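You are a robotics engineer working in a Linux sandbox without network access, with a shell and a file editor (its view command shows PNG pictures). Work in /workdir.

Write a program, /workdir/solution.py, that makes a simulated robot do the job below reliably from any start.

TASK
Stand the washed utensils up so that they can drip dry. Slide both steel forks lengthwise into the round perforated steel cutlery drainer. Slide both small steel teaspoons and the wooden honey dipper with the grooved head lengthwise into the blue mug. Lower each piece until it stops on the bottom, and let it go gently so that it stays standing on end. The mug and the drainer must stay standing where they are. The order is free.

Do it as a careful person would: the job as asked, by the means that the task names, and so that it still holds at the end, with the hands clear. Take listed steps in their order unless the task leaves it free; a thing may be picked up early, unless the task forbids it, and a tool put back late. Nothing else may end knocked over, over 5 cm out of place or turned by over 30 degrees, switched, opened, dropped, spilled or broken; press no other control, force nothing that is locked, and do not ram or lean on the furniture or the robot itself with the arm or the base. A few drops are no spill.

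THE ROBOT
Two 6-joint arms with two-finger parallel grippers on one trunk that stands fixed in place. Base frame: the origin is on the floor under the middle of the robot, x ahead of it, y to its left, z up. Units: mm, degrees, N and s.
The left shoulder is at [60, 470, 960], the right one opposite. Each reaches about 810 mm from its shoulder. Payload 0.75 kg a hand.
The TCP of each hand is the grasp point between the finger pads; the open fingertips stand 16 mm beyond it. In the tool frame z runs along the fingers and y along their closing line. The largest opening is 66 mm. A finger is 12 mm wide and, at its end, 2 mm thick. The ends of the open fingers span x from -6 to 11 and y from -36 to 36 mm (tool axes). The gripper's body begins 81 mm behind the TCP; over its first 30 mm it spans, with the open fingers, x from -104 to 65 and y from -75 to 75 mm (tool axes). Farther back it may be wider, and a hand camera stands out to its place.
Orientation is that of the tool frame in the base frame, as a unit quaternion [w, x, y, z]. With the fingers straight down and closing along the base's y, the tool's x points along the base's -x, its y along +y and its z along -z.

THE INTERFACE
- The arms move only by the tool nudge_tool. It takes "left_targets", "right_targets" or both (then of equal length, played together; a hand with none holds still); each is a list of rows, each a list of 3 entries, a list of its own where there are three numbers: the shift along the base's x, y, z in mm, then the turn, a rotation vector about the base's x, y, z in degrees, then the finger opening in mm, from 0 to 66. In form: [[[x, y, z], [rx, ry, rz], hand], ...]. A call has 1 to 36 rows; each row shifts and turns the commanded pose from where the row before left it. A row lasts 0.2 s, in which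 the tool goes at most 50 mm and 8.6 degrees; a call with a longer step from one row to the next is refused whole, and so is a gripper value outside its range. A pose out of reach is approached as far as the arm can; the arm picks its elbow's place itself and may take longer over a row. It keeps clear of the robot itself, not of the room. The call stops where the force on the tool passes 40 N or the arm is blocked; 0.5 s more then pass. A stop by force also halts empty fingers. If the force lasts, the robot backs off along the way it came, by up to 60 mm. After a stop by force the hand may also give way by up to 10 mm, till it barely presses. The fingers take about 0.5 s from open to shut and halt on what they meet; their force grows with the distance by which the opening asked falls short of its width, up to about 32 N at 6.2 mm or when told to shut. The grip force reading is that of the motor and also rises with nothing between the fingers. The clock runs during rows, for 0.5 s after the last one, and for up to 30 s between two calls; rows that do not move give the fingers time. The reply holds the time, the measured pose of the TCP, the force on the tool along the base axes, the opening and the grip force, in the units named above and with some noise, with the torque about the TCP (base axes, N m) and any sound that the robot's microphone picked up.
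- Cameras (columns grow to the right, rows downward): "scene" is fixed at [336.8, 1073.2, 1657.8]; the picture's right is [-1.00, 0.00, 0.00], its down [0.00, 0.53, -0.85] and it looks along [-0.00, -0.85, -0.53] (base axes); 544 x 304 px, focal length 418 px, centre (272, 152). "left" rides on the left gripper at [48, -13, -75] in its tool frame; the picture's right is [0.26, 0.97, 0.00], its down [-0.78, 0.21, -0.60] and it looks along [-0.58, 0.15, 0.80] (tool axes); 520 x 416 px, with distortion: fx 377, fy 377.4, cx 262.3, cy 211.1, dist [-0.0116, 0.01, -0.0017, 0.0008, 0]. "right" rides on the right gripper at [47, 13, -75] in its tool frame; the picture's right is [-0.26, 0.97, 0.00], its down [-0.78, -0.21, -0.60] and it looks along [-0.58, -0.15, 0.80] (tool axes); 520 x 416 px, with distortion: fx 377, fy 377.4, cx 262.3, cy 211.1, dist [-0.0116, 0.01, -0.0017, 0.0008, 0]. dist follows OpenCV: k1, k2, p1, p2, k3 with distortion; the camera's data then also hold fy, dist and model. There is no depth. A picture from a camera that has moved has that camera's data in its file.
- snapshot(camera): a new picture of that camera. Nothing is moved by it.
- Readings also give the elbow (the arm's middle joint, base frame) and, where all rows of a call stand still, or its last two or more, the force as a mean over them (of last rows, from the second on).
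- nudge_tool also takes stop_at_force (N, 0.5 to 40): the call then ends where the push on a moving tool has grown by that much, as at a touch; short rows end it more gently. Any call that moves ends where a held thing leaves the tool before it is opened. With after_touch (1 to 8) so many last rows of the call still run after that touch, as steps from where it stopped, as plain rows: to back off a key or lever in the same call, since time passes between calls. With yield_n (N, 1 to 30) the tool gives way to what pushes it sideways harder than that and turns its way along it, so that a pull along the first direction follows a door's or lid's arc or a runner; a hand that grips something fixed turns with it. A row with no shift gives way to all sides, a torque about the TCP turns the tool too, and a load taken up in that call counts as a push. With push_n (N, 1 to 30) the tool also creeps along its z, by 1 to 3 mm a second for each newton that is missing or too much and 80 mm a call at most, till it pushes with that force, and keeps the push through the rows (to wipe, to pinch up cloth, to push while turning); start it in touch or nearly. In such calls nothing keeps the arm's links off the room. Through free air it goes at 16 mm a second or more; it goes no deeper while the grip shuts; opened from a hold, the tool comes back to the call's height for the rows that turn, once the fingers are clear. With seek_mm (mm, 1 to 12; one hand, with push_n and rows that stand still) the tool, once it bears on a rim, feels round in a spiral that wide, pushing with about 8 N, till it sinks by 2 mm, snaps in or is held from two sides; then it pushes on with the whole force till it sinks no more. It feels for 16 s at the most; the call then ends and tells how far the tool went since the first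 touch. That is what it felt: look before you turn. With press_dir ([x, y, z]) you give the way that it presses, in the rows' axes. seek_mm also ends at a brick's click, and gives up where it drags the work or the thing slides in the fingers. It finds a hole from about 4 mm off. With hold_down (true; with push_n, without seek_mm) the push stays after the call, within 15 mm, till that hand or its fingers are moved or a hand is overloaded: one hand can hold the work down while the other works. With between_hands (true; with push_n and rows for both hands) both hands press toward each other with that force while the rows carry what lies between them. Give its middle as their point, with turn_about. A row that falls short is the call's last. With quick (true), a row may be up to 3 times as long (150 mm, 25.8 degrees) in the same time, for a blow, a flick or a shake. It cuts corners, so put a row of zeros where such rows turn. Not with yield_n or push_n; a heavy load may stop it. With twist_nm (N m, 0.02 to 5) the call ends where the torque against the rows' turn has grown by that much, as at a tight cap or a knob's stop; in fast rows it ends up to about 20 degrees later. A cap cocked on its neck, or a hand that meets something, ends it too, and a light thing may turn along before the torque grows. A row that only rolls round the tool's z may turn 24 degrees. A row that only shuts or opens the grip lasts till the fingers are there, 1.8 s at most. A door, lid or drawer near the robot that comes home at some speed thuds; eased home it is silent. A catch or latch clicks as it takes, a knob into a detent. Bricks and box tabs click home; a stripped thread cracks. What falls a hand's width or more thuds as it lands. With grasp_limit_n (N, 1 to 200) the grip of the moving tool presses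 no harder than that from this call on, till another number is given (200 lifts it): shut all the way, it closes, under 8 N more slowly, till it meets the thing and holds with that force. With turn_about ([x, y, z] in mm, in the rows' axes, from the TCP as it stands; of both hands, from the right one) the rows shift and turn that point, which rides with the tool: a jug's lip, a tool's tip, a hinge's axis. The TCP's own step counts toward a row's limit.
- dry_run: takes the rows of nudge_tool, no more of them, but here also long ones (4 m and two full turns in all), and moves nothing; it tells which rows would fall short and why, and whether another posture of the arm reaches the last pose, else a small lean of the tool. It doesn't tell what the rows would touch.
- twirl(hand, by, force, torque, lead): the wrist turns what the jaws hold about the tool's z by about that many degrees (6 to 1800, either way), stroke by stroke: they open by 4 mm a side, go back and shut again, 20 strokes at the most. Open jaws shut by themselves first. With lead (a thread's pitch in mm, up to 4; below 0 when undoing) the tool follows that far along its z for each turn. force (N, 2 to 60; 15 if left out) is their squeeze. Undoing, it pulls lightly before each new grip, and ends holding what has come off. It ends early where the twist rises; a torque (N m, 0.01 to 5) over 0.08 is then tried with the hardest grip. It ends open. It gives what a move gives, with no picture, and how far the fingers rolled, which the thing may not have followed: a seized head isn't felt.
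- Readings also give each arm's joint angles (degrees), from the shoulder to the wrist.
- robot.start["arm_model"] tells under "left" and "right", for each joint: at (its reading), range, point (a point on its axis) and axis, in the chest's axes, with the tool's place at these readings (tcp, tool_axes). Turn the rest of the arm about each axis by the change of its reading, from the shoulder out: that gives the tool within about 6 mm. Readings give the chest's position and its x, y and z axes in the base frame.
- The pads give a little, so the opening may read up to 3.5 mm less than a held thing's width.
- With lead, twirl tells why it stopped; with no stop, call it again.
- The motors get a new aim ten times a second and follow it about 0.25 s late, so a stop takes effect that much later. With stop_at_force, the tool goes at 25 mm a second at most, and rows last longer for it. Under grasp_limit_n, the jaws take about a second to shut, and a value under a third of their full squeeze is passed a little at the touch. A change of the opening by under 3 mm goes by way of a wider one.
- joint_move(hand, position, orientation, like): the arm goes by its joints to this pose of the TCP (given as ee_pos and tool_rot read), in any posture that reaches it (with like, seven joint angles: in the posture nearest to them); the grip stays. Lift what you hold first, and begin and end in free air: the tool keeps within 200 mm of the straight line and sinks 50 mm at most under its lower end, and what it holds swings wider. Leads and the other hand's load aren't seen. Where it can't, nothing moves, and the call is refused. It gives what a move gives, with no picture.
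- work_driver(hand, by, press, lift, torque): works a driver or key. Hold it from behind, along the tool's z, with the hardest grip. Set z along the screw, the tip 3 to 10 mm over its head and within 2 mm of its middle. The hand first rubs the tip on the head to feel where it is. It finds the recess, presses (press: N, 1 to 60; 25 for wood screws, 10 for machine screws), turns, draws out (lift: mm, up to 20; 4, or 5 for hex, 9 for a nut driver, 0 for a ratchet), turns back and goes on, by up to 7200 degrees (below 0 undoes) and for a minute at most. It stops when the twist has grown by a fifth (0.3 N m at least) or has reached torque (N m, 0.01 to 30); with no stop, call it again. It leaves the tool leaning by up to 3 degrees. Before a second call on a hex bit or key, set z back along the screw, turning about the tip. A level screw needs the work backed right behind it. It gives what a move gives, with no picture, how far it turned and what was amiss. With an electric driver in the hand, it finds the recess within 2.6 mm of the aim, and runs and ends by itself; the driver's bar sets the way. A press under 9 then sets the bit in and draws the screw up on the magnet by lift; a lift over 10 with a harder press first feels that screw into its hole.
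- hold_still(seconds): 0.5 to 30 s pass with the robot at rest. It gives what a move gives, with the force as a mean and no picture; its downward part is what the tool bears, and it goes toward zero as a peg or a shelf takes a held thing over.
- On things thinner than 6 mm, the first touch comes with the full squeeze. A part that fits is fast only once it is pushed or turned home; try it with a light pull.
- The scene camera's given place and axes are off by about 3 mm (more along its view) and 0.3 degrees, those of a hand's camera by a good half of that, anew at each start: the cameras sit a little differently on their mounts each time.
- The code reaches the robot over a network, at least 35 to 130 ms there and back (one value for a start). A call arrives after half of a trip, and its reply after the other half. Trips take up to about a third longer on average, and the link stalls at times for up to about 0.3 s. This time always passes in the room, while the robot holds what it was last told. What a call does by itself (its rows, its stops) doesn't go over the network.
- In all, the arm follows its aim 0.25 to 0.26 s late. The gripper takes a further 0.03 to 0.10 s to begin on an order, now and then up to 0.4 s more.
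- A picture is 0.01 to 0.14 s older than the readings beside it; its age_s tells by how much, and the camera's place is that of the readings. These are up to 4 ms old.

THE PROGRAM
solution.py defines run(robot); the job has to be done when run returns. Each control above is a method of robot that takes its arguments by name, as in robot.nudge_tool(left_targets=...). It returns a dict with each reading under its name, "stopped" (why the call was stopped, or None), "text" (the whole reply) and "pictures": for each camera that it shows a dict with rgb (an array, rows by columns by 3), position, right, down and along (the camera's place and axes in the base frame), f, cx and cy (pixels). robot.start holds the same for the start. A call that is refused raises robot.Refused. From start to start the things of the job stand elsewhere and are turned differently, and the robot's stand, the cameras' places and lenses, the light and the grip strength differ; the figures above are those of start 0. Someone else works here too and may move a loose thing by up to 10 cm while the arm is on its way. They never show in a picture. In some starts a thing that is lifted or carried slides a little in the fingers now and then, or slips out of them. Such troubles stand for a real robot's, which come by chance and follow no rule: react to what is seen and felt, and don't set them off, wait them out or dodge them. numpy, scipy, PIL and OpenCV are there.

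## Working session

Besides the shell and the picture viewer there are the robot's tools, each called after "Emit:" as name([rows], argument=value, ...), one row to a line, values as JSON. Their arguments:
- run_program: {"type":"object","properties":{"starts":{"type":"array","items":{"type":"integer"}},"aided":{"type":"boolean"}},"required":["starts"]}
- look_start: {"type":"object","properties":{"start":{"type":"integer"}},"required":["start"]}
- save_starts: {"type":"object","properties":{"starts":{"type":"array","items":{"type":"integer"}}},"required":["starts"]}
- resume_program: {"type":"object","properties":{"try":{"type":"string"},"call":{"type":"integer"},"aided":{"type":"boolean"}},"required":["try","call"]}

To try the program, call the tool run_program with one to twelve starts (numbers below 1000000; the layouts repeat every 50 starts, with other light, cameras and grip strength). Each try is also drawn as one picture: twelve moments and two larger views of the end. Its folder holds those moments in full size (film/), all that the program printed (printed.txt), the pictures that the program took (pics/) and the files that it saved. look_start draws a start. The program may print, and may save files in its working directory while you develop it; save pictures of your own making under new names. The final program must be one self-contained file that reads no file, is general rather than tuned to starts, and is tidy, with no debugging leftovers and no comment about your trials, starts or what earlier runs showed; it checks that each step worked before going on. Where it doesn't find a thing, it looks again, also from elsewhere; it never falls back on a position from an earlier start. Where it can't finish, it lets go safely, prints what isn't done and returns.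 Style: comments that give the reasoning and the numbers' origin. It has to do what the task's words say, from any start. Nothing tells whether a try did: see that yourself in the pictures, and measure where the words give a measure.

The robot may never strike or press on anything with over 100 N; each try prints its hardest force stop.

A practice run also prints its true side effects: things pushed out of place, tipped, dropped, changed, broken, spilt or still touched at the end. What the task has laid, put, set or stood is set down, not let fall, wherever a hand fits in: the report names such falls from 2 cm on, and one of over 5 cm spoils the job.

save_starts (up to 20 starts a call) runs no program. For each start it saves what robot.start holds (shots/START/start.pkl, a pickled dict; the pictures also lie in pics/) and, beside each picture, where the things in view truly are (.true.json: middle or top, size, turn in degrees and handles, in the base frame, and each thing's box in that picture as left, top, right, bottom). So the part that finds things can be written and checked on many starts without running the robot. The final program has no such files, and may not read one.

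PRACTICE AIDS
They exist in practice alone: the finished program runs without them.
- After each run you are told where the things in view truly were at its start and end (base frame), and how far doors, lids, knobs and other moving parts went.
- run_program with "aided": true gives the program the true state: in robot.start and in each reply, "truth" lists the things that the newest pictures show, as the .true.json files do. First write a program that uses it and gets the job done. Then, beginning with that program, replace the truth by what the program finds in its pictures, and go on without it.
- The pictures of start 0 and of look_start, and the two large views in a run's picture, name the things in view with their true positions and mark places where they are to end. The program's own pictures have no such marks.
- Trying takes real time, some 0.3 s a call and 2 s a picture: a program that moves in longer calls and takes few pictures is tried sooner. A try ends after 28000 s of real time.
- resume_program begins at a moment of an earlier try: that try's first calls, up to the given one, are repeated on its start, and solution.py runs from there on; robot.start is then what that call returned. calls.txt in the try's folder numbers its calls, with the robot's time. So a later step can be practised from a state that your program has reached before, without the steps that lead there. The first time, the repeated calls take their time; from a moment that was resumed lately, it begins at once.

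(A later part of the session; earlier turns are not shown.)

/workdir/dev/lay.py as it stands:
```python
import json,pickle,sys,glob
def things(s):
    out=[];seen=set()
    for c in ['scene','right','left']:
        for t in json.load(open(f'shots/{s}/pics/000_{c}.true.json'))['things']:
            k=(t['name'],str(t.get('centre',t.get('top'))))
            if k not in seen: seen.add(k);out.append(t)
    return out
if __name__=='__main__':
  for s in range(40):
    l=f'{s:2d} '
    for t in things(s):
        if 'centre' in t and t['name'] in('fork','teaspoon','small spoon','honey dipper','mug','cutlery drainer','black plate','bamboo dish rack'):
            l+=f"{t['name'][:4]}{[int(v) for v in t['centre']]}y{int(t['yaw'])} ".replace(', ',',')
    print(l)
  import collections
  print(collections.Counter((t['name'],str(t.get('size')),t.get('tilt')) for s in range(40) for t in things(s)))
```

```bash
cd /workdir; cat src/40_arm.py src/50_room.py
```

```text
# ---------------------------------------------------------------- moving one arm

class Setback(Exception):
    """A step did not work out; the message says what was seen or felt."""


def hand_axes(heading, tilt=0.0, roll=0.0):
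    """Fingers down with the camera looking toward heading, then tipped that way and rolled."""
    return turn("z", heading) @ turn("x", roll) @ turn("y", 180 - tilt)


def approach(grasp, height):
    """The hand so high over a grasp. Till the last 11 mm a rolled hand comes along its slant,
    which keeps the piece in sight between the fingers."""
    closing = grasp.axes[:, 1]
    return grasp.shifted(height * UP - max(0, height - 11) * closing[2] * closing)


class Arm:
    """One arm, moved in calibrated poses."""

    # How far each joint trails its command through friction, in degrees; measured by
    # coming to the same command from both sides.
    FRICTION = np.array([0.15, 0.95, 0.43, 0.18, 0.23, 0.2])
    WIDE = 66.0
    SHUT = 0.8  # empty fingers read 0, and a handle pinched across its thickness 1.7 mm

    def __init__(self, robot, side):
        self.robot, self.side, self.model = robot, side, Kinematics(side, robot.start)
        self.errors = np.zeros(12)  # see Calibration
        self.wood = 0.0  # the worktop's warmth in this camera
        self.opening = self.WIDE
        self.held = None  # the piece in the fingers, in tool axes
        self.trail = []  # the poses by which it was raised from the worktop
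        self.lead = np.zeros(6)  # the part of FRICTION that the command is now ahead by
        self.read(robot.start)
        self.aim = self.tool
        self.lens = View(robot.start["pictures"][side], self)  # tells what open fingers hide

    def read(self, reply):
        w, x, y, z = reply[self.side + "_tool_rot"]
        self.reading = Pose(reply[self.side + "_ee_pos"],
                            Rotation.from_quat([x, y, z, w]).as_matrix())
        self.gap, self.force = reply[self.side + "_finger_gap"], reply[self.side + "_contact_force"]
        self.body = self.balls(self.tool, self.gap)

    @property
    def tool(self):
        return self.model.pose(self.model.joints(self.reading) + self.errors[:6])

    def line(self, start, goal, step=30.0):
        """Poses along a straight line. The hand turns as it would if all joints moved evenly,
        which keeps the wrist from passing through its stops."""
        first, last = self.model.joints(start), self.model.joints(goal)
        count = int(max(np.linalg.norm(goal.at - start.at) / step, np.abs(last - first).max() / 7))
        return [Pose(start.at + (goal.at - start.at) * share,
                     self.model.pose(first + (last - first) * share).axes)
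                for share in np.linspace(0, 1, count + 2)[1:]]

    def follow(self, poses, onward=False):
        """Moves through the poses. Rows count from where the hand is read to be, which takes out
        its sag; with onward they count from the last aim, so that a touch shows as a lag."""
        if poses is None:
            raise Setback(f"the {self.side} arm has no clear way to go")
        joints = self.model.joints(self.aim if onward else self.tool) - self.errors[:6]
        last, rows = self.model.pose(joints + self.lead), []
        for self.aim in poses:
            step = self.model.joints(self.aim) - self.errors[:6] - joints
            joints = joints + step
            self.lead = np.clip(self.lead + self.FRICTION * step / 0.1, -self.FRICTION, self.FRICTION)
            command = self.model.pose(joints + self.lead)
            shift, twist = command.at - last.at, to_rotvec(command.axes @ last.axes.T)
            parts = int(max(np.linalg.norm(shift) / 49, np.linalg.norm(twist) / 8.5)) + 1
            rows += [[(shift / parts).tolist(), (twist / parts).tolist(), self.opening]] * parts
            last = command
        self.send(rows + self.still(1))

    def still(self, count):
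        return [[[0, 0, 0], [0, 0, 0], self.opening]] * count

    def send(self, rows):
        for first in range(0, len(rows), 36):
            try:
                reply = self.robot.nudge_tool(**{self.side + "_targets": rows[first:first + 36]})
            except self.robot.Refused as refusal:
                raise Setback(f"a move of the {self.side} arm was refused: {refusal}") from None
            self.read(reply)
            if reply["stopped"]:
                self.aim = self.tool
                raise Setback(f"the {self.side} arm was stopped: {reply['stopped']}")
            if self.held and self.gap < self.SHUT:
                raise Setback(f"the {self.held.shape.name} has slipped out of the fingers")

    def move(self, goal, step=30.0, onward=False):
        self.follow(self.line(self.aim if onward else self.tool, goal, step), onward)

    def set_fingers(self, opening):
        self.opening = min(float(opening), self.WIDE)
        self.send(self.still(3))

    def look(self):
        return View(self.robot.snapshot(camera=self.side)["pictures"][self.side], self)

    def sink(self, goal, beyond):
        """Feels down from just over the goal, at most `beyond` mm past it, and gives the height
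        over the goal at which the hand stopped. Joint friction drowns the force reading, so a
        touch is told by the hand staying behind its 2.5 mm steps."""
        heights, lags = [self.tool.at[2] - goal.at[2]], []
        while heights[-1] > -beyond and sum(lags) < 12:
            self.move(self.aim.shifted(-2.5 * UP), onward=True)
            heights.append(self.tool.at[2] - goal.at[2])
            lags.append(2.5 + heights[-1] - heights[-2])
            # A joint that reverses can stick for two steps, so an early touch has to last three.
            if sum(lags[-2:]) > 3.8 and (heights[-1] < 5 or sum(lags[-3:]) > 6.3):
                break
        note("sink", np.array(heights), self.tool.at - goal.at, sum(lags))
        self.ease(max(0, sum(lags[-3:])))
        return heights[-1]

    def press(self, depth):
        """Lowers the command alone, wherever the hand is."""
        self.send([[[0, 0, -float(depth)], [0, 0, 0], self.opening]] + self.still(2))

    def ease(self, lag):
        """Stops pressing, since fingers that shut under load jam, yet lifts nothing: takes back the
        lag, and then up to 4.5 mm of the friction's play till the force reads next to nothing."""
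        for rise in (lag, 1.5, 1.5, 1.5):
            self.press(-rise)
            if self.force[2] < 3:
                break

    def balls(self, pose, opening):
        """Spheres (x, y, z, radius) round the hand and forearm at a pose."""
        fingers = np.add([(1, -3, 10, 6), (0, -2, -6, 11), (-11, 7, -28, 11), (11, 7, -28, 11),
                          (-16, 12, -55, 15), (16, 12, -55, 15)], [0, opening / 2, 0, 0])
        half = np.vstack([fingers, (-9, 62, -93, 17), (9, 62, -93, 17), (0, 28, -95, 24)])  # rail
        hand = np.vstack([half, half * [1, -1, 1, 1],
                          (45, 0, -97, 27), (-45, 0, -108, 30), (-85, 0, -106, 28),  # camera mounts
                          (0, 0, -145, 42), (0, 0, -200, 42)])  # motor and wrist
        wrist = pose.out([0, 0, -self.model.HAND])
        q = self.model.joints(pose)
        toward_elbow = -(turn("z", self.model.sign * q[0]) @ turn("y", q[1] + q[2]))[:, 2]
        forearm = wrist + np.outer([60, 120, 180, 240, 300], toward_elbow)
        return np.column_stack([np.vstack([pose.out(hand[:, :3]), forearm]),
                                np.append(hand[:, 3], np.full(5, 38))])


# ---------------------------------------------------------------- planning

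class Room:
    """What stands on the worktop, and hand poses and routes that keep clear of it."""

    RACK_TOP = COUNTER + 400  # the rack with plates standing in its upper tier

    def __init__(self, arms, vessels, plan):
        self.arms, self.vessels = arms, vessels
        self.from_rack, self.rack_front = plan.distances(plan.rack), plan.points[plan.rack, 0].min()
        self.off_worktop = plan.distances(plan.morph(plan.bare, cv2.MORPH_CLOSE, 150))

    def clearance(self, arm, pose, opening, loaded=True):
        """Least distance of the arm and its load from anything; only the fingers and the load,
        whose spheres are the small ones, may touch the worktop."""
        balls = arm.balls(pose, opening)
        if loaded and arm.held:
            balls = np.vstack([balls, arm.held.moved(pose).balls()[::3]])
        at, radius = balls[:, :3], balls[:, 3]
        cloth = 20 * (at[:, 0] > self.rack_front + 20)  # a folded one lies beside the rack
        gaps = [np.maximum(self.from_rack(at), at[:, 2] - self.RACK_TOP) - radius,
                (at[:, 2] - COUNTER - cloth - radius)[radius > 16]]
        gaps += [vessel.distance(at) - radius for vessel in self.vessels]
        for other in self.arms:
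            if other is not arm:
                gaps.append((cdist(at, other.body[:, :3]) - other.body[:, 3]).min(axis=1) - radius - 25)
        return min(gap.min() for gap in gaps)

    def toll(self, arm, path, limit, floor=12.0):
        """What a path costs in length and risk; infinite if it is barred or costs over limit.
        It may come as near to things as its ends are. A load stays `floor` mm over the worktop."""
        opening, ends = arm.gap if arm.held else arm.opening, (arm.tool, path[-1])
        room = min(4.0, *(arm.model.room(end) - 1 for end in ends))
        if any(arm.model.room(pose) < room for pose in path) or np.abs(np.diff(
                [arm.model.joints(pose) for pose in [arm.tool] + path], axis=0)).max() > 25:
            return math.inf
        need, cost = min(12.0, *(self.clearance(arm, end, opening) - 3 for end in ends)), len(path)
        for pose in path:
            clearance = self.clearance(arm, pose, opening)
            cost += (max(0, 30 - clearance) / 10) ** 2
            if arm.held:
                # A piece that slips out must land where it can be picked up again.
                load = arm.held.moved(pose)
                cost += np.clip(self.off_worktop(load.middle) + 90, 0, 120) / 8
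                cost += math.inf if load.spine[:, 2].min() < COUNTER + floor else 0
            if clearance < need or cost >= limit:
                return math.inf
        return cost

    def route(self, arm, goal):
        """The cheapest of some detours, upward and along x, that is clear; or None."""
        start = arm.tool
        paths = [arm.line(start, goal)]
        turns = [start.axes, paths[0][len(paths[0]) // 2].axes, goal.axes]
        if not arm.held:  # pointing away from the shoulder, the hand can change its flank
            outward = bearing((start.at + goal.at) / 2 - arm.model.shoulder)
            turns.insert(2, hand_axes(outward + 180, -57))
        for rise, back, pair in itertools.product(
                (-60, 0, 60, 130), (0, -50, 50, 130), itertools.combinations_with_replacement(turns, 2)):
            height = max(start.at[2], goal.at[2]) + rise
            stops = [start] + [Pose([end.at[0] - back, end.at[1], max(height, end.at[2])], axes)
                               for end, axes in zip((start, goal), pair)] + [goal]
            if min(map(arm.model.room, stops[1:3])) > min(3, arm.model.room(start) - 1):
                paths.append(sum(map(arm.line, stops, stops[1:]), []))
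        best, least = None, math.inf
        for path in sorted(paths, key=len):
            cost = self.toll(arm, path, least) if len(path) < least else math.inf
            if cost < least:
                best, least = path, cost
        return best

    def grasp(self, arm, piece, grips, taken, limit=math.inf):
        """The hand at one of those places along a piece; None if none costs less than limit.

        Upright fingers bear along the handle and hold it rigidly; tipped ones pinch it at a
        corner, so the hand leans only as far as its body needs to clear its neighbours."""
        best, least = None, limit
        for x, tilt, roll in itertools.product(grips, (0, -5, 5, -10), range(-24, 25, 4)):
            # Any roll raises one fingertip, which then barely catches the edge of a flat handle.
            wide, _, high = piece.shape.section(x)
            raised = (2 * wide + 2) * math.sin(math.radians(roll)) / high
            cost = ((tilt / 4) ** 2 + (4 * raised) ** 2 + 4 * piece.shape.flatness * (roll != 0)
                    + ((x - grips[0]) / (0.4 * grips[0])) ** 2)
            way = [approach(piece.hand(x, tilt, roll), height) for height in (0, HOVER)]
            if cost >= least or min(map(arm.model.room, way)) < 5:
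                continue
            clearance = min(self.clearance(arm, step, PICK_OPENING) for step in way)
            closing = way[0].out(np.linspace([0, -16, FINGERTIP], [0, 16, FINGERTIP], 5))
            cost += (max(0, 14 - clearance) / 3) ** 2 + max(0, 12 - cdist(closing, taken).min())
            if clearance > 4 and cost < least:
                best, least, told = way[0], cost, (x, tilt, roll, clearance, cost)
        note("grasp", piece.shape.name, *(told if best else ["none"]))
        return best

    def spot(self, arm, taken):
        """The shortest shift that brings the held piece to open worktop."""
        piece = arm.held.moved(arm.tool)
        best, least = np.zeros(3), math.inf
        for shift in disc(140, 15):
            hand = piece.hand(piece.shape.grips[0]).shifted(shift)
            way = [arm.tool.shifted(share * shift + height * UP)
                   for share, height in ((0.3, 30), (0.6, 30), (1, 0))]
            if min(map(arm.model.room, way + [hand])) < 6:
                continue
            cost = (np.linalg.norm(shift) / 40
                    + (max(0, 30 - cdist(piece.spine + shift, taken).min()) / 6) ** 2
                    + max(0, self.off_worktop(piece.spine + shift).max() + 10) / 5
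                    + (max(0, 22 - self.clearance(arm, hand, PICK_OPENING, loaded=False)) / 4) ** 2)
            if cost < least and min(self.clearance(arm, pose, PICK_OPENING) for pose in way) > 4:
                best, least = shift, cost
        note("spot", best, least)
        return best

    def raising(self, arm, flank, taken):
        """A path that stands the held piece up like a ladder, its head just over the worktop and
        off the other pieces, and turns it until the hand is on that flank; then its cost.

        A piece picked off the worktop is pinched by the last 3 mm of the fingers. Held level, its
        weight can swing it down or draw it out of them; held upright, it can only slide along."""
        start, held, lying = arm.tool, arm.held, arm.held.moved(arm.tool)
        along, floor = level(bearing(lying.pose.axes[:, 0])), lying.lowest()

        def pose(share, yaw, roll, delay, drag):
            rise = share ** delay
            axes = (turn("z", share * yaw) @ from_rotvec(rise * 88 * np.cross(UP, along))
                    @ from_rotvec(rise * roll * along) @ start.axes)
            piece = held.moved(Pose(start.at, axes))
            shift = lying.spine[-1] + share * drag - piece.spine[-1]
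            shift[2] = floor + 2 + 38 * rise ** 5 - piece.lowest()  # 40 mm clears the other pieces
            return Pose(start.at + shift, axes)

        ways = []
        for drag in [share * (lying.spine[0] - lying.spine[-1]) + [inward, 0, 0]
                     for share in (0, 0.5, 1) for inward in (0, -50, 50, 90)]:
            track = lying.spine[-1] + np.outer(np.linspace(0, 0.9, 12), drag)
            risk = (2 * max(0, 22 - cdist(track, taken).min()) + np.linalg.norm(drag) / 20
                    + max(0, self.off_worktop(track[-1]) + 90) / 2)
            for yaw, roll in itertools.product(range(-260, 261, 20), (0, -40, 40)):
                end = pose(1, yaw, roll, 1, drag)
                if (arm.model.flank(end) == flank and arm.model.room(end) > 10
                        and self.clearance(arm, end, arm.gap) > 15):
                    ways += [(risk + abs(roll) / 10, 14 + abs(yaw) // 10, (yaw, roll, delay, drag))
                             for delay in (1, 2)]
        best, least = None, math.inf
        for risk, count, way in sorted(ways, key=lambda entry: entry[0] + entry[1]):
            if risk + count < least and arm.model.room(pose(0.5, *way)) > 4:
                path = [pose(share, *way) for share in np.linspace(0, 1, count + 1)[1:]]
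                risk += sum(2 * max(0, 12 - cdist(held.moved(step).balls()[:, :3], taken).min())
                            for step in path)
                cost = risk + self.toll(arm, path, least - risk, -math.inf)
                if cost < least:
                    best, least, told = path, cost, way
        note("raising", flank, *(told + (least,) if best else ["none"]))
        return best, least

    def hidden(self, arm, camera, points):
        """The share of the points that a camera misses for its fingers, the rack or the other arm."""
        rays = np.linspace(camera.at, points, 20)
        seen = arm.lens.sample(arm.lens.free, arm.lens.pixels(points[None], camera))[0]
        seen *= self.from_rack(rays).min(axis=0) > 0
        for other in self.arms:
            if other is not arm:
                gaps = cdist(rays.reshape(-1, 3), other.body[:, :3]) - other.body[:, 3]
                seen *= gaps.reshape(*rays.shape[:2], -1).min(axis=(0, 2)) > 0
        return 1 - seen.mean()

    def outlooks(self, arm, points, distances, fault):
        """Hand poses from which the camera has the points well in view, the best first.

        fault(offset) tells how badly a camera at that offset from their middle would do."""
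        here, eye, middle, poses = arm.model.joints(arm.tool), arm.lens.eye(), points.mean(axis=0), []
        spots = np.array([(0, 0, 1), (0, -0.2, 1), (-0.2, -0.1, 1), (0.2, -0.1, 1)])  # in the picture
        for turns in itertools.product(range(0, 360, 15), range(-20, -111, -15), (0, -25, 25)):
            axes = hand_axes(*turns)
            for distance, spot in itertools.product(distances, spots):
                pose = Pose(middle - axes @ eye.out(distance * spot), axes)
                cost = fault(pose.out(eye.at) - middle) + distance / 150
                if cost < 12 and arm.model.room(pose) > 8:
                    cost += (12 * self.hidden(arm, pose @ eye, points)
                             + np.linalg.norm(arm.model.joints(pose) - here) / 150)
                    poses.append((cost, pose))
        return (pose for cost, pose in sorted(poses, key=lambda entry: entry[0])
                if cost < 18 and self.clearance(arm, pose, arm.WIDE) > 25)

    def stance(self, arm, vessel, flank, swings=False, blocked=()):
        """The hand pose on that flank that has the held piece as it is to stand, and its cost.

        The head is on the bottom and the handle just short of the rim, if possible flat against
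        it, so the piece neither falls nor rolls when let go. The straight way down to there is
        clear of the wall and of the pieces already standing. A piece that swings in the pinch
        can be made to lean only sideways. The head keeps away from the blocked places."""
        held, here, stances = arm.held, arm.tool.axes, []
        tip, balls = held.spine[-1], held.balls()
        in_hand = frame(unit(held.spine[0] - tip), -held.pose.axes[:, 2])
        others = np.vstack([piece.balls() for piece in vessel.contents] + [[500, 0, 0, 0]])
        blocked = np.reshape(blocked, (-1, 3))[:, :2]
        # A handle that bore on the rim would tip the light drainer, so 5 degrees are left to spare.
        spare = vessel.depth / 12
        for heading, aside, lean in itertools.product(
                range(-132, 133, 12), (90, 270) if swings else range(0, 360, 30), (9, 12, 15, 19, 23, 28)):
            toward = heading + aside
            axes = from_rotvec(lean * level(toward + 90)) @ frame(UP, level(heading)) @ in_hand.T
            central = Pose(vessel.rim - vessel.depth * UP - axes @ tip, axes)
            if arm.model.room(central) < 0 or arm.model.flank(central) != flank:
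                continue
            body = central.out(balls[:, :3]) - vessel.rim
            run = body[np.abs(body[:, 2]).argmin()] @ level(toward)
            # Coming down, each part passes everything that is above its final place.
            over = np.maximum(body[:, None, 2] - others[:, 2], 0)
            for askew in (0, -8, 8, -16, 16):
                foot = (vessel.inside - spare) * level(toward + askew) - run * level(toward)
                flat = body[:, :2] + foot[:2]
                wall = vessel.inside - np.linalg.norm(flat, axis=1) - balls[:, 3]
                wall = wall[body[:, 2] < 30 - vessel.depth].min()
                apart = (np.hypot(cdist(flat, others[:, :2]), over) - others[:, 3] - balls[:, 3:]).min()
                # A foot half a head's width from the middle leaves room for the next one, and the
                # piece then leans too much to be jolted over.
                cost = ((max(0, 8 - wall) / 2) ** 2 + (max(0, 8 - apart) / 4) ** 2
                        + (askew / 14) ** 2 + ((foot @ level(toward) - 14) / 12) ** 2
                        + 2 * held.shape.flatness * abs(level(aside)[1])
                        + np.maximum(0, 12 - np.linalg.norm(blocked - foot[:2], axis=1)).sum())
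                stances.append((cost, central.shifted(foot), (heading, aside, askew, lean, foot, wall, apart)))
        best, least = None, math.inf
        for cost, pose, told in sorted(stances, key=lambda stance: stance[0]):
            if cost >= least:
                break
            way = [pose.shifted(height * UP) for height in (0, 30, 60, vessel.depth + ENTRY)]
            way.append(pose.shifted(-40 * pose.axes[:, 2] + 15 * UP))
            room = min(map(arm.model.room, way))
            if room < 6 or self.clearance(arm, pose, RELEASE_OPENING, loaded=False) < 1:
                continue
            clearance = min(self.clearance(arm, step, RELEASE_OPENING, loaded=False) for step in way)
            cost += ((max(0, 14 - clearance) / 5) ** 2.5 + (max(0, 20 - room) / 12) ** 2
                     + (np.linalg.norm(to_rotvec(pose.axes @ here.T)) / 100) ** 0.5)
            if clearance > 1 and cost < least:
                best, least, said = pose, cost, told + (clearance, room)
        note("stance", flank, *(said + (least,) if best else ["none"]))
        return best, least
```

```bash
cd /workdir; cat src/60_job.py; cat dev/hook.py; cat dev/x3.py
```

```text
# ---------------------------------------------------------------- the job

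# A sweep of each camera over its half of the worktop, 200 mm or more above it and short of the
# rack. The wrist turns widely so that all joint offsets show. Rows: x, y, z, heading, tilt, roll.
SURVEY = {
    "right": [(290, -250, 1130, 0, -12, 0), (300, -310, 1120, 50, -8, 0),
              (330, -330, 1100, 90, -12, 0), (350, -260, 1150, -45, -15, 0),
              (370, -250, 1180, -90, -25, 8), (480, -320, 1180, -120, -40, 5),
              (520, -290, 1230, -130, -55, 5), (410, -240, 1210, -115, -60, 10),
              (320, -110, 1200, -105, -50, 15)],
    "left": [(270, 230, 1130, 0, -12, 0), (270, 260, 1120, -50, -10, 0),
             (300, 280, 1100, -90, -15, 0), (290, 220, 1150, 45, -15, 0),
             (300, 220, 1180, 90, -25, -18), (300, 150, 1180, 105, -40, -18),
             (300, 50, 1200, 105, -50, -15), (300, 60, 1220, 100, -45, -35),
             (300, 0, 1220, 100, -60, -20)]}
PARKED = {"right": (300, -400, 1170, -100, -30, 0), "left": (300, 350, 1170, 100, -30, 0)}
# A sweep that has to be repeated is shifted, up or back, for other glints and hidden spots.
SWEEP_SHIFTS = ((0, 0, 0), (-30, -40, 20), (-30, 40, 30))


def listed(row):
    return Pose(row[:3], hand_axes(*row[3:]))


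class Job:
    ATTEMPTS = 16  # five pieces, and eleven more tries for those that were moved or slipped
    SEEN = 0.2  # score from which a piece counts as seen standing; clutter stays under it

    def __init__(self, robot):
        self.right, self.left = self.arms = [Arm(robot, "right"), Arm(robot, "left")]
        self.drainer = Vessel("drainer", 57, 135, 132, ["fork", "fork"])
        self.mug = Vessel("mug", 38, 95, 90, ["teaspoon", "teaspoon", "honey dipper"])
        self.vessels = [self.drainer, self.mug]
        self.room = None
        self.lying = []  # what looked like a piece when the worktop was last searched
        self.tried = []  # each arm that went for a piece, with the piece as it lay
        self.unwatched = set()  # vessels at which the other hand's camera has failed once

    # -- getting about

    def other(self, arm):
        return self.left if arm is self.right else self.right

    def travel(self, arm, goal):
        arm.follow(self.room.route(arm, goal))

    def park(self, arm):
        parked = listed(PARKED[arm.side])
        if np.linalg.norm(arm.tool.at - parked.at) > 40:
            self.travel(arm, parked)

    # -- looking

    def sweep(self, arm, shift):
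        views = []
        arm.opening = arm.WIDE
        for row in SURVEY[arm.side]:
            pose = listed(row).shifted(shift)
            if self.room is None:
                path = arm.line(arm.tool, pose)
            else:
                path = self.room.clearance(arm, pose, arm.WIDE) > 10 and self.room.route(arm, pose)
            if path:
                arm.follow(path)
                views.append(arm.look())
        return views

    def survey(self):
        """Calibrates both arms, and finds the vessels, the rack and the pieces."""
        views = []
        self.left.move(Pose([250, 350, 1150], hand_axes(0)))  # out of the right hand's way
        for shift in SWEEP_SHIFTS:
            for arm in self.arms:
                views += self.sweep(arm, shift)
                arm.move(listed(PARKED[arm.side]))
                arm.wood = wood_warmth([view for view in views if view.arm is arm])
            agreeing = Calibration(self.arms, views).solve()
            note("calibration", agreeing, self.right.errors, self.left.errors)
            # The rack hides the drainer from the left camera.
            self.drainer.rim = self.drainer.find([view for view in views if view.arm is self.right])
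            self.mug.rim = self.mug.find(views)
            # Of some 3000 patches of grain, nearly all agree after a good calibration.
            if agreeing > 500 and all(vessel.rim is not None for vessel in self.vessels):
                plan = Plan(views, self.vessels)
                if plan.rack is not None:
                    break
        else:
            raise Setback("the worktop, the rack, the mug and the drainer were not all made out")
        self.mug.find_handle(views)
        self.room, self.lying = Room(self.arms, self.vessels, plan), plan.pieces()
        note("found", [(piece.shape.name, round(piece.score, 2), piece.middle) for piece in self.lying])

    def search(self, shift):
        views = []
        for arm in self.arms:
            self.park(self.other(arm))
            views += self.sweep(arm, shift)
        self.lying = Plan(views, self.vessels).pieces() if views else []
        note("found", [(piece.shape.name, round(piece.score, 2), piece.middle) for piece in self.lying])

    def views_of(self, arm, points, distances, fault, count):
        """Up to so many views of the points, from directions as far apart as is handy."""
        directions = []
        arm.opening = arm.WIDE

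        def fault_or_same(offset):
            return fault(offset) + sum(8 * math.exp(-3 * np.linalg.norm(unit(offset) - direction))
                                       for direction in directions)

        for _ in range(count):
            outlooks = itertools.islice(self.room.outlooks(arm, points, distances, fault_or_same), 8)
            path = next(filter(None, (self.room.route(arm, pose) for pose in outlooks)), None)
            if path:
                arm.follow(path)
                view = arm.look()
                directions.append(unit(view.camera().at - points.mean(axis=0)))
                note("looked", arm.side, view.camera().at - points.mean(axis=0), self.room.hidden(arm, view.camera(), points))
                yield view

    def inspect(self, arm, vessel):
        """Looks into a vessel from three places, for its rim and for how the pieces stand."""
        self.park(self.other(arm))
        points = vessel.rim + np.vstack([vessel.ring[::6], 1.4 * vessel.ring[::6] + 50 * UP])
        views = list(self.views_of(arm, points, 2 * vessel.radius + np.array([90, 130]),
                                   lambda offset: 12 * np.linalg.norm(unit(offset)[:2]), 3))
        rim = vessel.find(views)
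        if rim is None:
            raise Setback(f"the {vessel.name} is not to be seen from above")
        vessel.rim, vessel.seen_by = rim, arm
        vessel.find_contents(views)
        if vessel is self.mug:
            vessel.find_handle(views)
        note("inspected", vessel.name, vessel.rim, vessel.handle, [(piece.shape.name, round(piece.score, 2), piece.middle) for piece in vessel.contents])

    def watch(self, arm, vessel):
        """Measures how the piece hangs and where the rim is under it; tells whether both were seen.

        Shut fingers blind the hand's own camera, so the other hand looks. The piece is moved a
        little between two pictures from each place, which tells it from what is behind it."""
        watcher, start = self.other(arm), arm.tool
        stops = [arm.aim.shifted(10 * UP - 20 * level(bearing(start.axes[:, 2]))), arm.aim]
        points = np.vstack([start.out(arm.held.spine[10::5]), vessel.rim + vessel.ring[::12]])

        def fault(offset):  # a swing shows along the closing line, and the rim from above
            sight = unit(offset)
            return 4 * (1 - abs(sight @ start.axes[:, 1])) + ((sight[2] - 0.4) / 0.2) ** 2

        pairs, tools = [], [start]
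        for before, stop in zip(self.views_of(watcher, points, (260, 330, 420), fault, 2), stops):
            arm.move(stop, step=8)
            pairs.append([before, watcher.look()])
            tools.append(arm.tool)
        self.park(watcher)
        rim = vessel.find(sum(pairs, []))
        if rim is not None and np.linalg.norm((rim - vessel.rim)[:2]) > 10:  # it has been moved
            vessel.rim = np.append(rim[:2], vessel.rim[2])
            if vessel is self.mug:
                vessel.find_handle(sum(pairs, []))
        held, aside = fit_hanging(list(vessel.changes(pairs, tools)), arm.held, start)
        note("watched", len(pairs), aside, held.score, held.spine[-1] - arm.held.spine[-1])
        if held.score > 0.1:  # a piece scores over 0.2
            arm.held, vessel.rim = held, vessel.rim - aside
        return arm.held is held

    # -- handling

    def pick(self, arm, piece, grasp):
        """Comes down on a lying piece, correcting by two close looks, and grips it."""
        shape = piece.shape
        arm.opening = PICK_OPENING
        self.travel(arm, approach(grasp, HOVER))
        for height in (22, 11):
            seen = fit_lying([arm.look()], shape, piece.pose.out([shape.length / 2, 0, 0]),
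                             bearing(piece.pose.axes[:, 0]), known=True)
            note("refit", seen.score, seen.pose.at - piece.pose.at)
            if seen.score < 0.2:  # a piece scores over 0.3, bare wood about 0.1
                raise Setback(f"the {shape.name} is no longer where it was seen")
            piece, grasp = seen, seen.pose @ piece.pose.inverse() @ grasp
            arm.move(approach(grasp, height), step=10)
        held, slope = piece.moved(grasp.inverse()), abs(grasp.axes[2, 1])
        width = 2 * shape.section(shape.stations[np.abs(held.spine[:, 0]).argmin()])[0]
        arm.sink(grasp, 20)
        # A rolled hand stands on one fingertip, which rises as it shuts, so the hand has to follow.
        for opening in (width + 12, width + 4) if slope > 0.02 else ():
            drop = slope * (arm.opening - opening) / 2
            arm.set_fingers(opening)
            arm.press(drop + 6)
            arm.ease(3)
            note("tap", drop, arm.tool.at - grasp.at)
        arm.set_fingers(0)
        note("gap", arm.gap, width)
        if not arm.SHUT < arm.gap < width + 4:
            raise Setback(f"the fingers shut to {arm.gap:.0f} mm on a handle of {width:.0f} mm")
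        arm.held, arm.trail = held, [arm.tool]

    def lay(self, arm, pose):
        """Sets the held piece down flat, with the hand at that pose, and gives it as it lies."""
        arm.move(pose.shifted(11 * UP), step=6)
        arm.sink(pose, 10)
        piece, arm.held = arm.held.moved(pose), None
        arm.set_fingers(PICK_OPENING)
        arm.move(pose.shifted(HOVER * UP), step=12)
        return piece

    def take(self, arm, piece, vessel):
        """Grips a piece by its handle's end and raises it. If that end is hemmed in, the piece
        is first gripped farther along and laid where there is room."""
        shape = piece.shape
        taken = np.vstack([other.balls()[:, :3] for other in self.lying
                           if other.score > 0.26] + [np.zeros(3)])
        grasp = self.room.grasp(arm, piece, shape.grips, taken, limit=3.0)
        if grasp is None:
            middle = self.room.grasp(arm, piece, shape.length * np.array([0.5, 0.58, 0.4, 0.3]), taken)
            if middle:
                self.pick(arm, piece, middle)
                start, shift = arm.tool, self.room.spot(arm, taken)
                for pose in (start, start.shifted(shift)):
                    arm.move(pose.shifted(30 * UP), step=10)
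                piece = self.lay(arm, start.shifted(shift))
            grasp = self.room.grasp(arm, piece, shape.grips, taken)
        if grasp is None:
            raise Setback(f"there is no room for the {arm.side} hand at the {shape.name}")
        self.pick(arm, piece, grasp)
        ways = []
        for flank in (-1, 1):
            cost = 30 * self.room.stance(arm, vessel, flank)[1]
            path, toll = self.room.raising(arm, flank, taken) if cost < math.inf else (None, 0)
            ways.append((cost + toll, path))
        path, gap = min(ways, key=lambda way: way[0])[1], arm.gap
        arm.follow(path)
        arm.trail += path
        if arm.gap < gap - 3:  # it would hang by the very edge of the pads
            raise Setback(f"the {shape.name} has rolled over in the fingers")

    def poise(self, arm, vessel, swings, blocked):
        """Brings the held piece over the place where it is to stand; gives the hand's pose there."""
        stance, _ = self.room.stance(arm, vessel, arm.model.flank(arm.tool), swings, blocked)
        if stance is None:
            raise Setback(f"there is no room for the {arm.side} hand at the {vessel.name}")
        self.travel(arm, stance.shifted((vessel.depth + ENTRY) * UP))
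        return stance

    def lower(self, arm, vessel, stance):
        """Lowers the held piece till it stops, and gives its height over the bottom. The steps are
        shortest where the head passes the rim, since each takes out what the last was off by."""
        for height in [*vessel.depth + np.array([40, 22, 8, -4, -20]), 45, 25, 12]:
            arm.move(stance.shifted(height * UP), step=6)
            note("down", height, arm.tool.out(arm.held.spine[-1]) - arm.aim.out(arm.held.spine[-1]))
            if height < vessel.depth + 20 and arm.tool.at[2] - arm.aim.at[2] > 7:
                return arm.tool.at[2] - stance.at[2]
        # The bottom is known within 5 mm. A weak pinch gives way before the touch is felt, so the
        # hand goes no more than 8 mm past it.
        return arm.sink(stance, 8)

    def place(self, arm, vessel):
        swings, blocked = False, []
        for _ in range(5):
            self.poise(arm, vessel, swings, blocked)
            held, rim = arm.held, vessel.rim
            if not self.watch(arm, vessel) and vessel not in self.unwatched:
                self.unwatched.add(vessel)  # once it has been inspected again, go by feel
                raise Setback(f"the {held.shape.name} is not to be seen over the {vessel.name}")
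            swung = arm.held.pose.axes[:, 0] @ held.pose.axes[:, 0] < math.cos(math.radians(10))
            swings = swings or swung
            if swung or np.linalg.norm(vessel.rim - rim) > 15:
                continue
            stance = self.poise(arm, vessel, swings, blocked)
            if self.lower(arm, vessel, stance) < 8 + 3 * len(blocked):
                break
            note("BLOCKED")
            blocked.append(stance.out(arm.held.spine[-1]) - vessel.rim)
            arm.move(stance.shifted((vessel.depth + ENTRY) * UP), step=10)
        else:
            raise Setback(f"the {arm.held.shape.name} did not get to the {vessel.name}'s bottom")
        vessel.contents.append(arm.held.moved(arm.tool.shifted(-vessel.rim)))
        arm.held = None
        for opening in (arm.gap + 4, RELEASE_OPENING):  # it settles while the fingers still guide it
            arm.set_fingers(opening)
        arm.move(arm.tool.shifted(-40 * arm.tool.axes[:, 2] + 15 * UP), step=8)

    def withdraw(self, arm):
        """Straight up: out of a vessel, or off a piece on the worktop."""
        rise = COUNTER + 190 - arm.held.moved(arm.tool).spine[-1, 2] if arm.held else 0
        rise = max(rise, COUNTER + FINGERTIP + HOVER - arm.tool.at[2])
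        steps = (arm.tool.shifted(height * UP) for height in np.arange(0, max(1, rise), 10))
        arm.follow(list(itertools.takewhile(lambda pose: arm.model.room(pose) > 0, steps)))

    def recover(self, arm, vessel):
        """Empties the hand safely after a setback, and looks where things now are."""
        vessel.seen_by, lost = None, None
        if arm.held and arm.gap >= arm.SHUT:
            self.withdraw(arm)
            self.travel(arm, arm.trail[-1].shifted(10 * UP))
            arm.follow([pose.shifted(10 * UP) for pose in reversed(arm.trail)])
            self.lay(arm, arm.trail[0])
        else:
            lost, arm.held = arm.held and arm.held.moved(arm.tool.shifted(-vessel.rim)), None
            arm.set_fingers(max(arm.gap, RELEASE_OPENING))
            self.withdraw(arm)
        if lost and np.linalg.norm(lost.spine[-1, :2]) < vessel.radius + 30:  # it may have gone in
            vessel.contents.append(lost)
            self.inspect(arm, vessel)
            self.strike_off(lost.shape.name)
        self.search(SWEEP_SHIFTS[0])

    def let_go(self, arm):
        """The last resort: lowers what is held until it bears on something, and opens."""
        held, arm.held, arm.aim = arm.held, None, arm.tool
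        if held and arm.gap >= arm.SHUT:
            arm.sink(arm.tool.shifted((COUNTER - held.moved(arm.tool).lowest()) * UP), 5)
            arm.set_fingers(RELEASE_OPENING)
            arm.move(arm.tool.shifted(-40 * arm.tool.axes[:, 2] + 15 * UP), step=8)

    # -- keeping count

    def missing(self, least=-math.inf):
        """What is not in its vessel, counting only the pieces with at least that score."""
        return [(name, vessel) for vessel in self.vessels for name in (
            Counter(vessel.wanted) - Counter(piece.shape.name for piece in vessel.contents
                                             if piece.score >= least)).elements()]

    def strike_off(self, name):
        """No longer counts a piece of that name that was not seen standing, if there is one."""
        for vessel in self.vessels:
            unseen = [piece for piece in vessel.contents
                      if piece.shape.name == name and piece.score < self.SEEN]
            if unseen:
                vessel.contents.remove(min(unseen, key=lambda piece: piece.score))

    def choose(self):
        """The next arm, piece and vessel, or None. The forks go first, which makes room round the
        dipper; a place that was tried before waits, and is given up after four tries."""
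        choices = []
        for (order, (name, vessel)), piece, arm in itertools.product(
                enumerate(self.missing()), self.lying, self.arms):
            tries = [by for by, other in self.tried if piece.overlaps(other)]
            reach = np.linalg.norm(piece.middle - arm.model.shoulder)
            # With its fingers down a hand gets about 600 mm out; the left can't pass the rack.
            if (piece.shape.name == name and piece.score > 0.24 and len(tries) < 4 and reach < 620
                    and (arm is self.right or vessel is self.mug)):
                cost = 10 * len(tries) + 0.2 * tries.count(arm) + order - piece.score + reach / 1000
                choices.append((cost, (arm, piece, vessel)))
        return min(choices, key=lambda choice: choice[0], default=(0, None))[1]

    def next_step(self):
        """Like choose, but searches the worktop again if there is nothing to choose from. A piece
        that was not plainly seen standing is searched for too, once, in case it fell out."""
        for shift in SWEEP_SHIFTS:
            if self.choose() or not self.missing(self.SEEN):
                break
            self.search(shift)
            for name in {piece.shape.name for piece in self.lying if piece.score > 0.33}:
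                self.strike_off(name)
            if not self.missing():
                break
        return self.choose()

    def work(self):
        self.survey()
        for arm, piece, vessel in itertools.islice(iter(self.next_step, None), self.ATTEMPTS):
            self.tried.append((arm, piece))
            self.lying.remove(piece)
            note("=====", piece.shape.name, arm.side, piece.middle, piece.score)
            try:
                self.park(self.other(arm))
                if vessel.seen_by is not arm:
                    self.inspect(arm, vessel)
                self.take(arm, piece, vessel)
                self.place(arm, vessel)
                self.inspect(arm, vessel)
            except Setback as setback:
                note("SETBACK", setback, arm.gap)
                print(f"Setback: {setback}.")
                persist(self.recover, arm, vessel)
        for arm in self.arms:
            persist(self.park, arm)


def persist(step, *arguments):
    """Gives a step three tries; the last setback is passed on."""
    for _ in range(2):
        try:
            return step(*arguments)
        except Setback as setback:
            print(f"Setback: {setback}.")
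    return step(*arguments)


def run(robot):
    job = Job(robot)
    try:
        job.work()
    except Setback as setback:
        print(f"Giving up: {setback}.")
        for arm, step in itertools.product(job.arms, (job.let_go, job.park)):
            with contextlib.suppress(Setback):
                persist(step, arm)
    for name, vessel in job.missing():
        print(f"Not done: a {name} is not standing in the {vessel.name}.")
    if not job.missing():
        print("All five pieces were stood up.")


# ---- dev hook
import pickle as _pk, traceback as _tb
np.set_printoptions(precision=1,suppress=True,linewidth=200)
_LOG=[]
_NF=open('notes.txt','w')
def note(*a): print(f'[{len(_LOG)-1}]',*[round(float(x),2) if isinstance(x,(float,np.floating)) else x for x in a],file=_NF,flush=True)
def _slim(d):
    d=dict(d);d['pictures']={k:{**p,'rgb':cv2.imencode('.png',np.ascontiguousarray(p['rgb']))[1]} for k,p in d.get('pictures',{}).items()};return d
class _Rec:
    def __init__(s,r): s._r=r;s.start=r.start;s.Refused=r.Refused;_LOG.append(('start',{},_slim(r.start)))
    def __getattr__(s,n):
        def f(**k):
            d=getattr(s._r,n)(**k);_LOG.append((n,k,_slim(d)));return d
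        return f
_run=run
def run(robot):
    try: _run(_Rec(robot))
    finally: _pk.dump(_LOG,open('log.pkl','wb'))

def run(robot):
    job = Job(robot); job.survey(); arm = job.right
    for k in range(8):
        forks = sorted([p for p in job.lying if p.shape is FORK and p.score > 0.3], key=lambda p: p.middle[0])
        piece = forks[k % len(forks)]; job.lying.remove(piece)
        job.park(job.left)
        note("=====", piece.middle)
        try:
            job.take(arm, piece, job.drainer)
            arm.look()
            arm.follow([pose.shifted(10 * UP) for pose in reversed(arm.trail)])
            job.lying.append(job.lay(arm, arm.trail[0])); job.lying[-1].score = 0.4
        except Setback as e:
            note("SETBACK", e)
            job.recover(arm, job.drainer)
```

```bash
cd /workdir; (nice -n 15 python3 dev/fake.py 0 25 > /tmp/f0.txt 2>&1; nice -n 15 python3 dev/fake.py 25 50 > /tmp/f1.txt 2>&1) > /dev/null 2>&1 &
sleep 2; cat dev/fs.py; cat dev/fw.py; head -40 dev/fake.py
```

```text
import pickle,glob,numpy as np,collections
np.set_printoptions(precision=1,suppress=True,linewidth=200)
A={}
for f in('/tmp/fake0.pkl','/tmp/fake25.pkl'): A.update(pickle.load(open(f,'rb')))
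S=collections.defaultdict(list)
for n,N in A.items():
    P=[]
    for a in N:
        if a[0]=='=====': P.append([])
        P[-1].append(a)
    for k,Q in enumerate(P):
        st=[a for a in Q if a[0]=='stance' and len(a)>3]
        if not st or k>4 or any(a[0]=='SETBACK' for a in Q): continue
        a=st[-1]
        for nm,j in(('lean',5),('wall',7),('apart',8),('clear',9),('room',10),('cost',11)): S[k,nm].append(a[j])
        S[k,'gx'].append([b for b in Q if b[0]=='grasp'][-1][2])
        b=[b for b in Q if b[0]=='raising' and b[1]==a[1]][0];S[k,'yaw'].append(abs(b[2]));S[k,'rcost'].append(b[6])
        S[k,'steep'].append(10*max(abs(b[1]) for b in Q if b[0]=='steep'));S[k,'off'].append(max(b[3] for b in Q if b[0]=='steep'))
        i=[b[0] for b in Q].index('steep');W=[b for b in Q[i+1:i+3] if b[0]=='looked'];S[k,'nw'].append(len(W));S[k,'hid']+=[100*b[3] for b in W]
for k in range(5): print(k,*[f"{nm}{np.int32(np.rint(np.percentile(v,[0,10,50,90,100]))).tolist()}".replace(' ','') for (j,nm),v in S.items() if j==k])
from fake import *
A={}
for fn in('/tmp/fake0.pkl','/tmp/fake25.pkl'): A.update(pickle.load(open(fn,'rb')))
for n,N in A.items():
    P=[]
    for a in N:
        if a[0]=='=====': P.append([])
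        P[-1].append(a)
    for k,Q in enumerate(P):
        st=[a for a in Q if a[0]=='stance']
        if st and (len(st[-1])<4 or st[-1][11]>float(sys.argv[1])):
            T=[t for t in things(n) if 'centre' in t];m=[t for t in T if t['name']=='mug'][0];sh=[t for t in T if t['name']=='small spoon'][0]['centre'][0]-409
            print(n,k,Q[0][2][0],'mug',*map(f,m['centre'][:2]),f(m['yaw']),'sh',f(sh),'gx',[b for b in Q if b[0]=='grasp'][-1][2],'|',*map(f,st[-1][1:]),'| first',f(st[0][-1]),f(st[1][-1]))
"planner check without the simulator: python3 dev/fake.py FROM TO [verbose]"
import os;os.chdir('/workdir');os.environ['OMP_NUM_THREADS']=os.environ['OPENBLAS_NUM_THREADS']='1'
from off import *
import off,types
from lay import things
JJ=[];NOTES=[];off.note=lambda*a:NOTES.append(a)
SH={'fork':FORK,'teaspoon':DEEP_SPOON,'small spoon':FLAT_SPOON,'honey dipper':DIPPER}
class A(Arm):
    tool=None
    def __init__(s,side): 
        s.tool=listed(PARKED[side]);Arm.__init__(s,types.SimpleNamespace(start=START),side);s.steep=0
    def follow(s,poses,onward=False):
        if poses is None: raise Setback('no way, line %s'%[sys._getframe(k).f_code.co_name for k in(1,2)])
        if s.held is not None and sys._getframe(1).f_code.co_name=='travel': NOTES.append(('steep',max(-p.axes[2,2] for p in poses),len(poses),float(max(JJ[0].room.off_worktop(s.held.moved(p).middle) for p in poses))))
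        s.aim=s.tool=poses[-1];s.gap=max(s.opening,8);s.body=s.balls(s.tool,s.gap)
    def send(s,rows): s.gap=max(s.opening,8)
    def look(s,*a): c=s.tool@s.lens.eye();return types.SimpleNamespace(camera=lambda:c,against=lambda*a:0)
    def sink(s,goal,*a): s.follow([goal]);return 0.
def build(n):
    T=[t for t in things(n) if 'centre' in t];g=lambda k:[t for t in T if t['name']==k]
    sh=np.array(g('small spoon')[0]['centre'])-[409,284,902];off.Arm=lambda r,side:A(side);J=Job(None)
    m=g('mug')[0];J.mug.rim=np.array([*m['centre'][:2],995])-18.5*level(m['yaw']);J.mug.handle=m['yaw']
    J.drainer.rim=np.array([*(g('cutlery drainer')[0]['centre'] if g('cutlery drainer') else sh+[610,-129,0])[:2],1035.])
    P=Plan.__new__(Plan);x,y=np.mgrid[150:750:2.,-540:420:2.];P.points=np.dstack([x,y,x*0+906]);u=P.points-sh
    o=(u-[651,94,0])@turn('z',10);P.rack=np.maximum.accumulate((abs(o[...,0])<180)&(abs(o[...,1])<126),0);P.bare=(u[...,0]>295)&(u[...,1]>-315)&(u[...,1]<365)
    J.room=Room(J.arms,J.vessels,P);ps=[]
    for t in T:
        if t['name'] in SH:
            s=SH[t['name']];yaw=t['yaw']+{'small spoon':90,'honey dipper':-90}.get(t['name'],0)
            ps.append(Piece(s,Pose(np.array([*t['centre'][:2],900])-s.length/2*level(yaw),turn('z',yaw)),.5))
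    J.lying=list(ps);J.survey=lambda:0;J.search=lambda*a:0;off.fit_hanging=lambda v,h,t:(h,np.zeros(3))
    for v in J.vessels: v.find=lambda a,v=v:v.rim.copy() if a else None;v.find_contents=v.find_handle=lambda a:0
    off.fit_lying=lambda v,s,m,y,known:Piece(s,Pose(m-s.length/2*level(y),turn('z',y)),.5)
    JJ[:]=[J];return J
def f(x): return '%.2g'%x if isinstance(x,float) and abs(x)<10 else '%d'%x if isinstance(x,float) else str(np.int32(x)).replace('\n','') if isinstance(x,(np.ndarray,list)) else str(x)
if __name__=='__main__':
    off.print=lambda*a:0;ALL={}
    for n in range(int(sys.argv[1]),int(sys.argv[2])):
        NOTES.clear();t=time.time();J=build(n)
        try: J.work()
```

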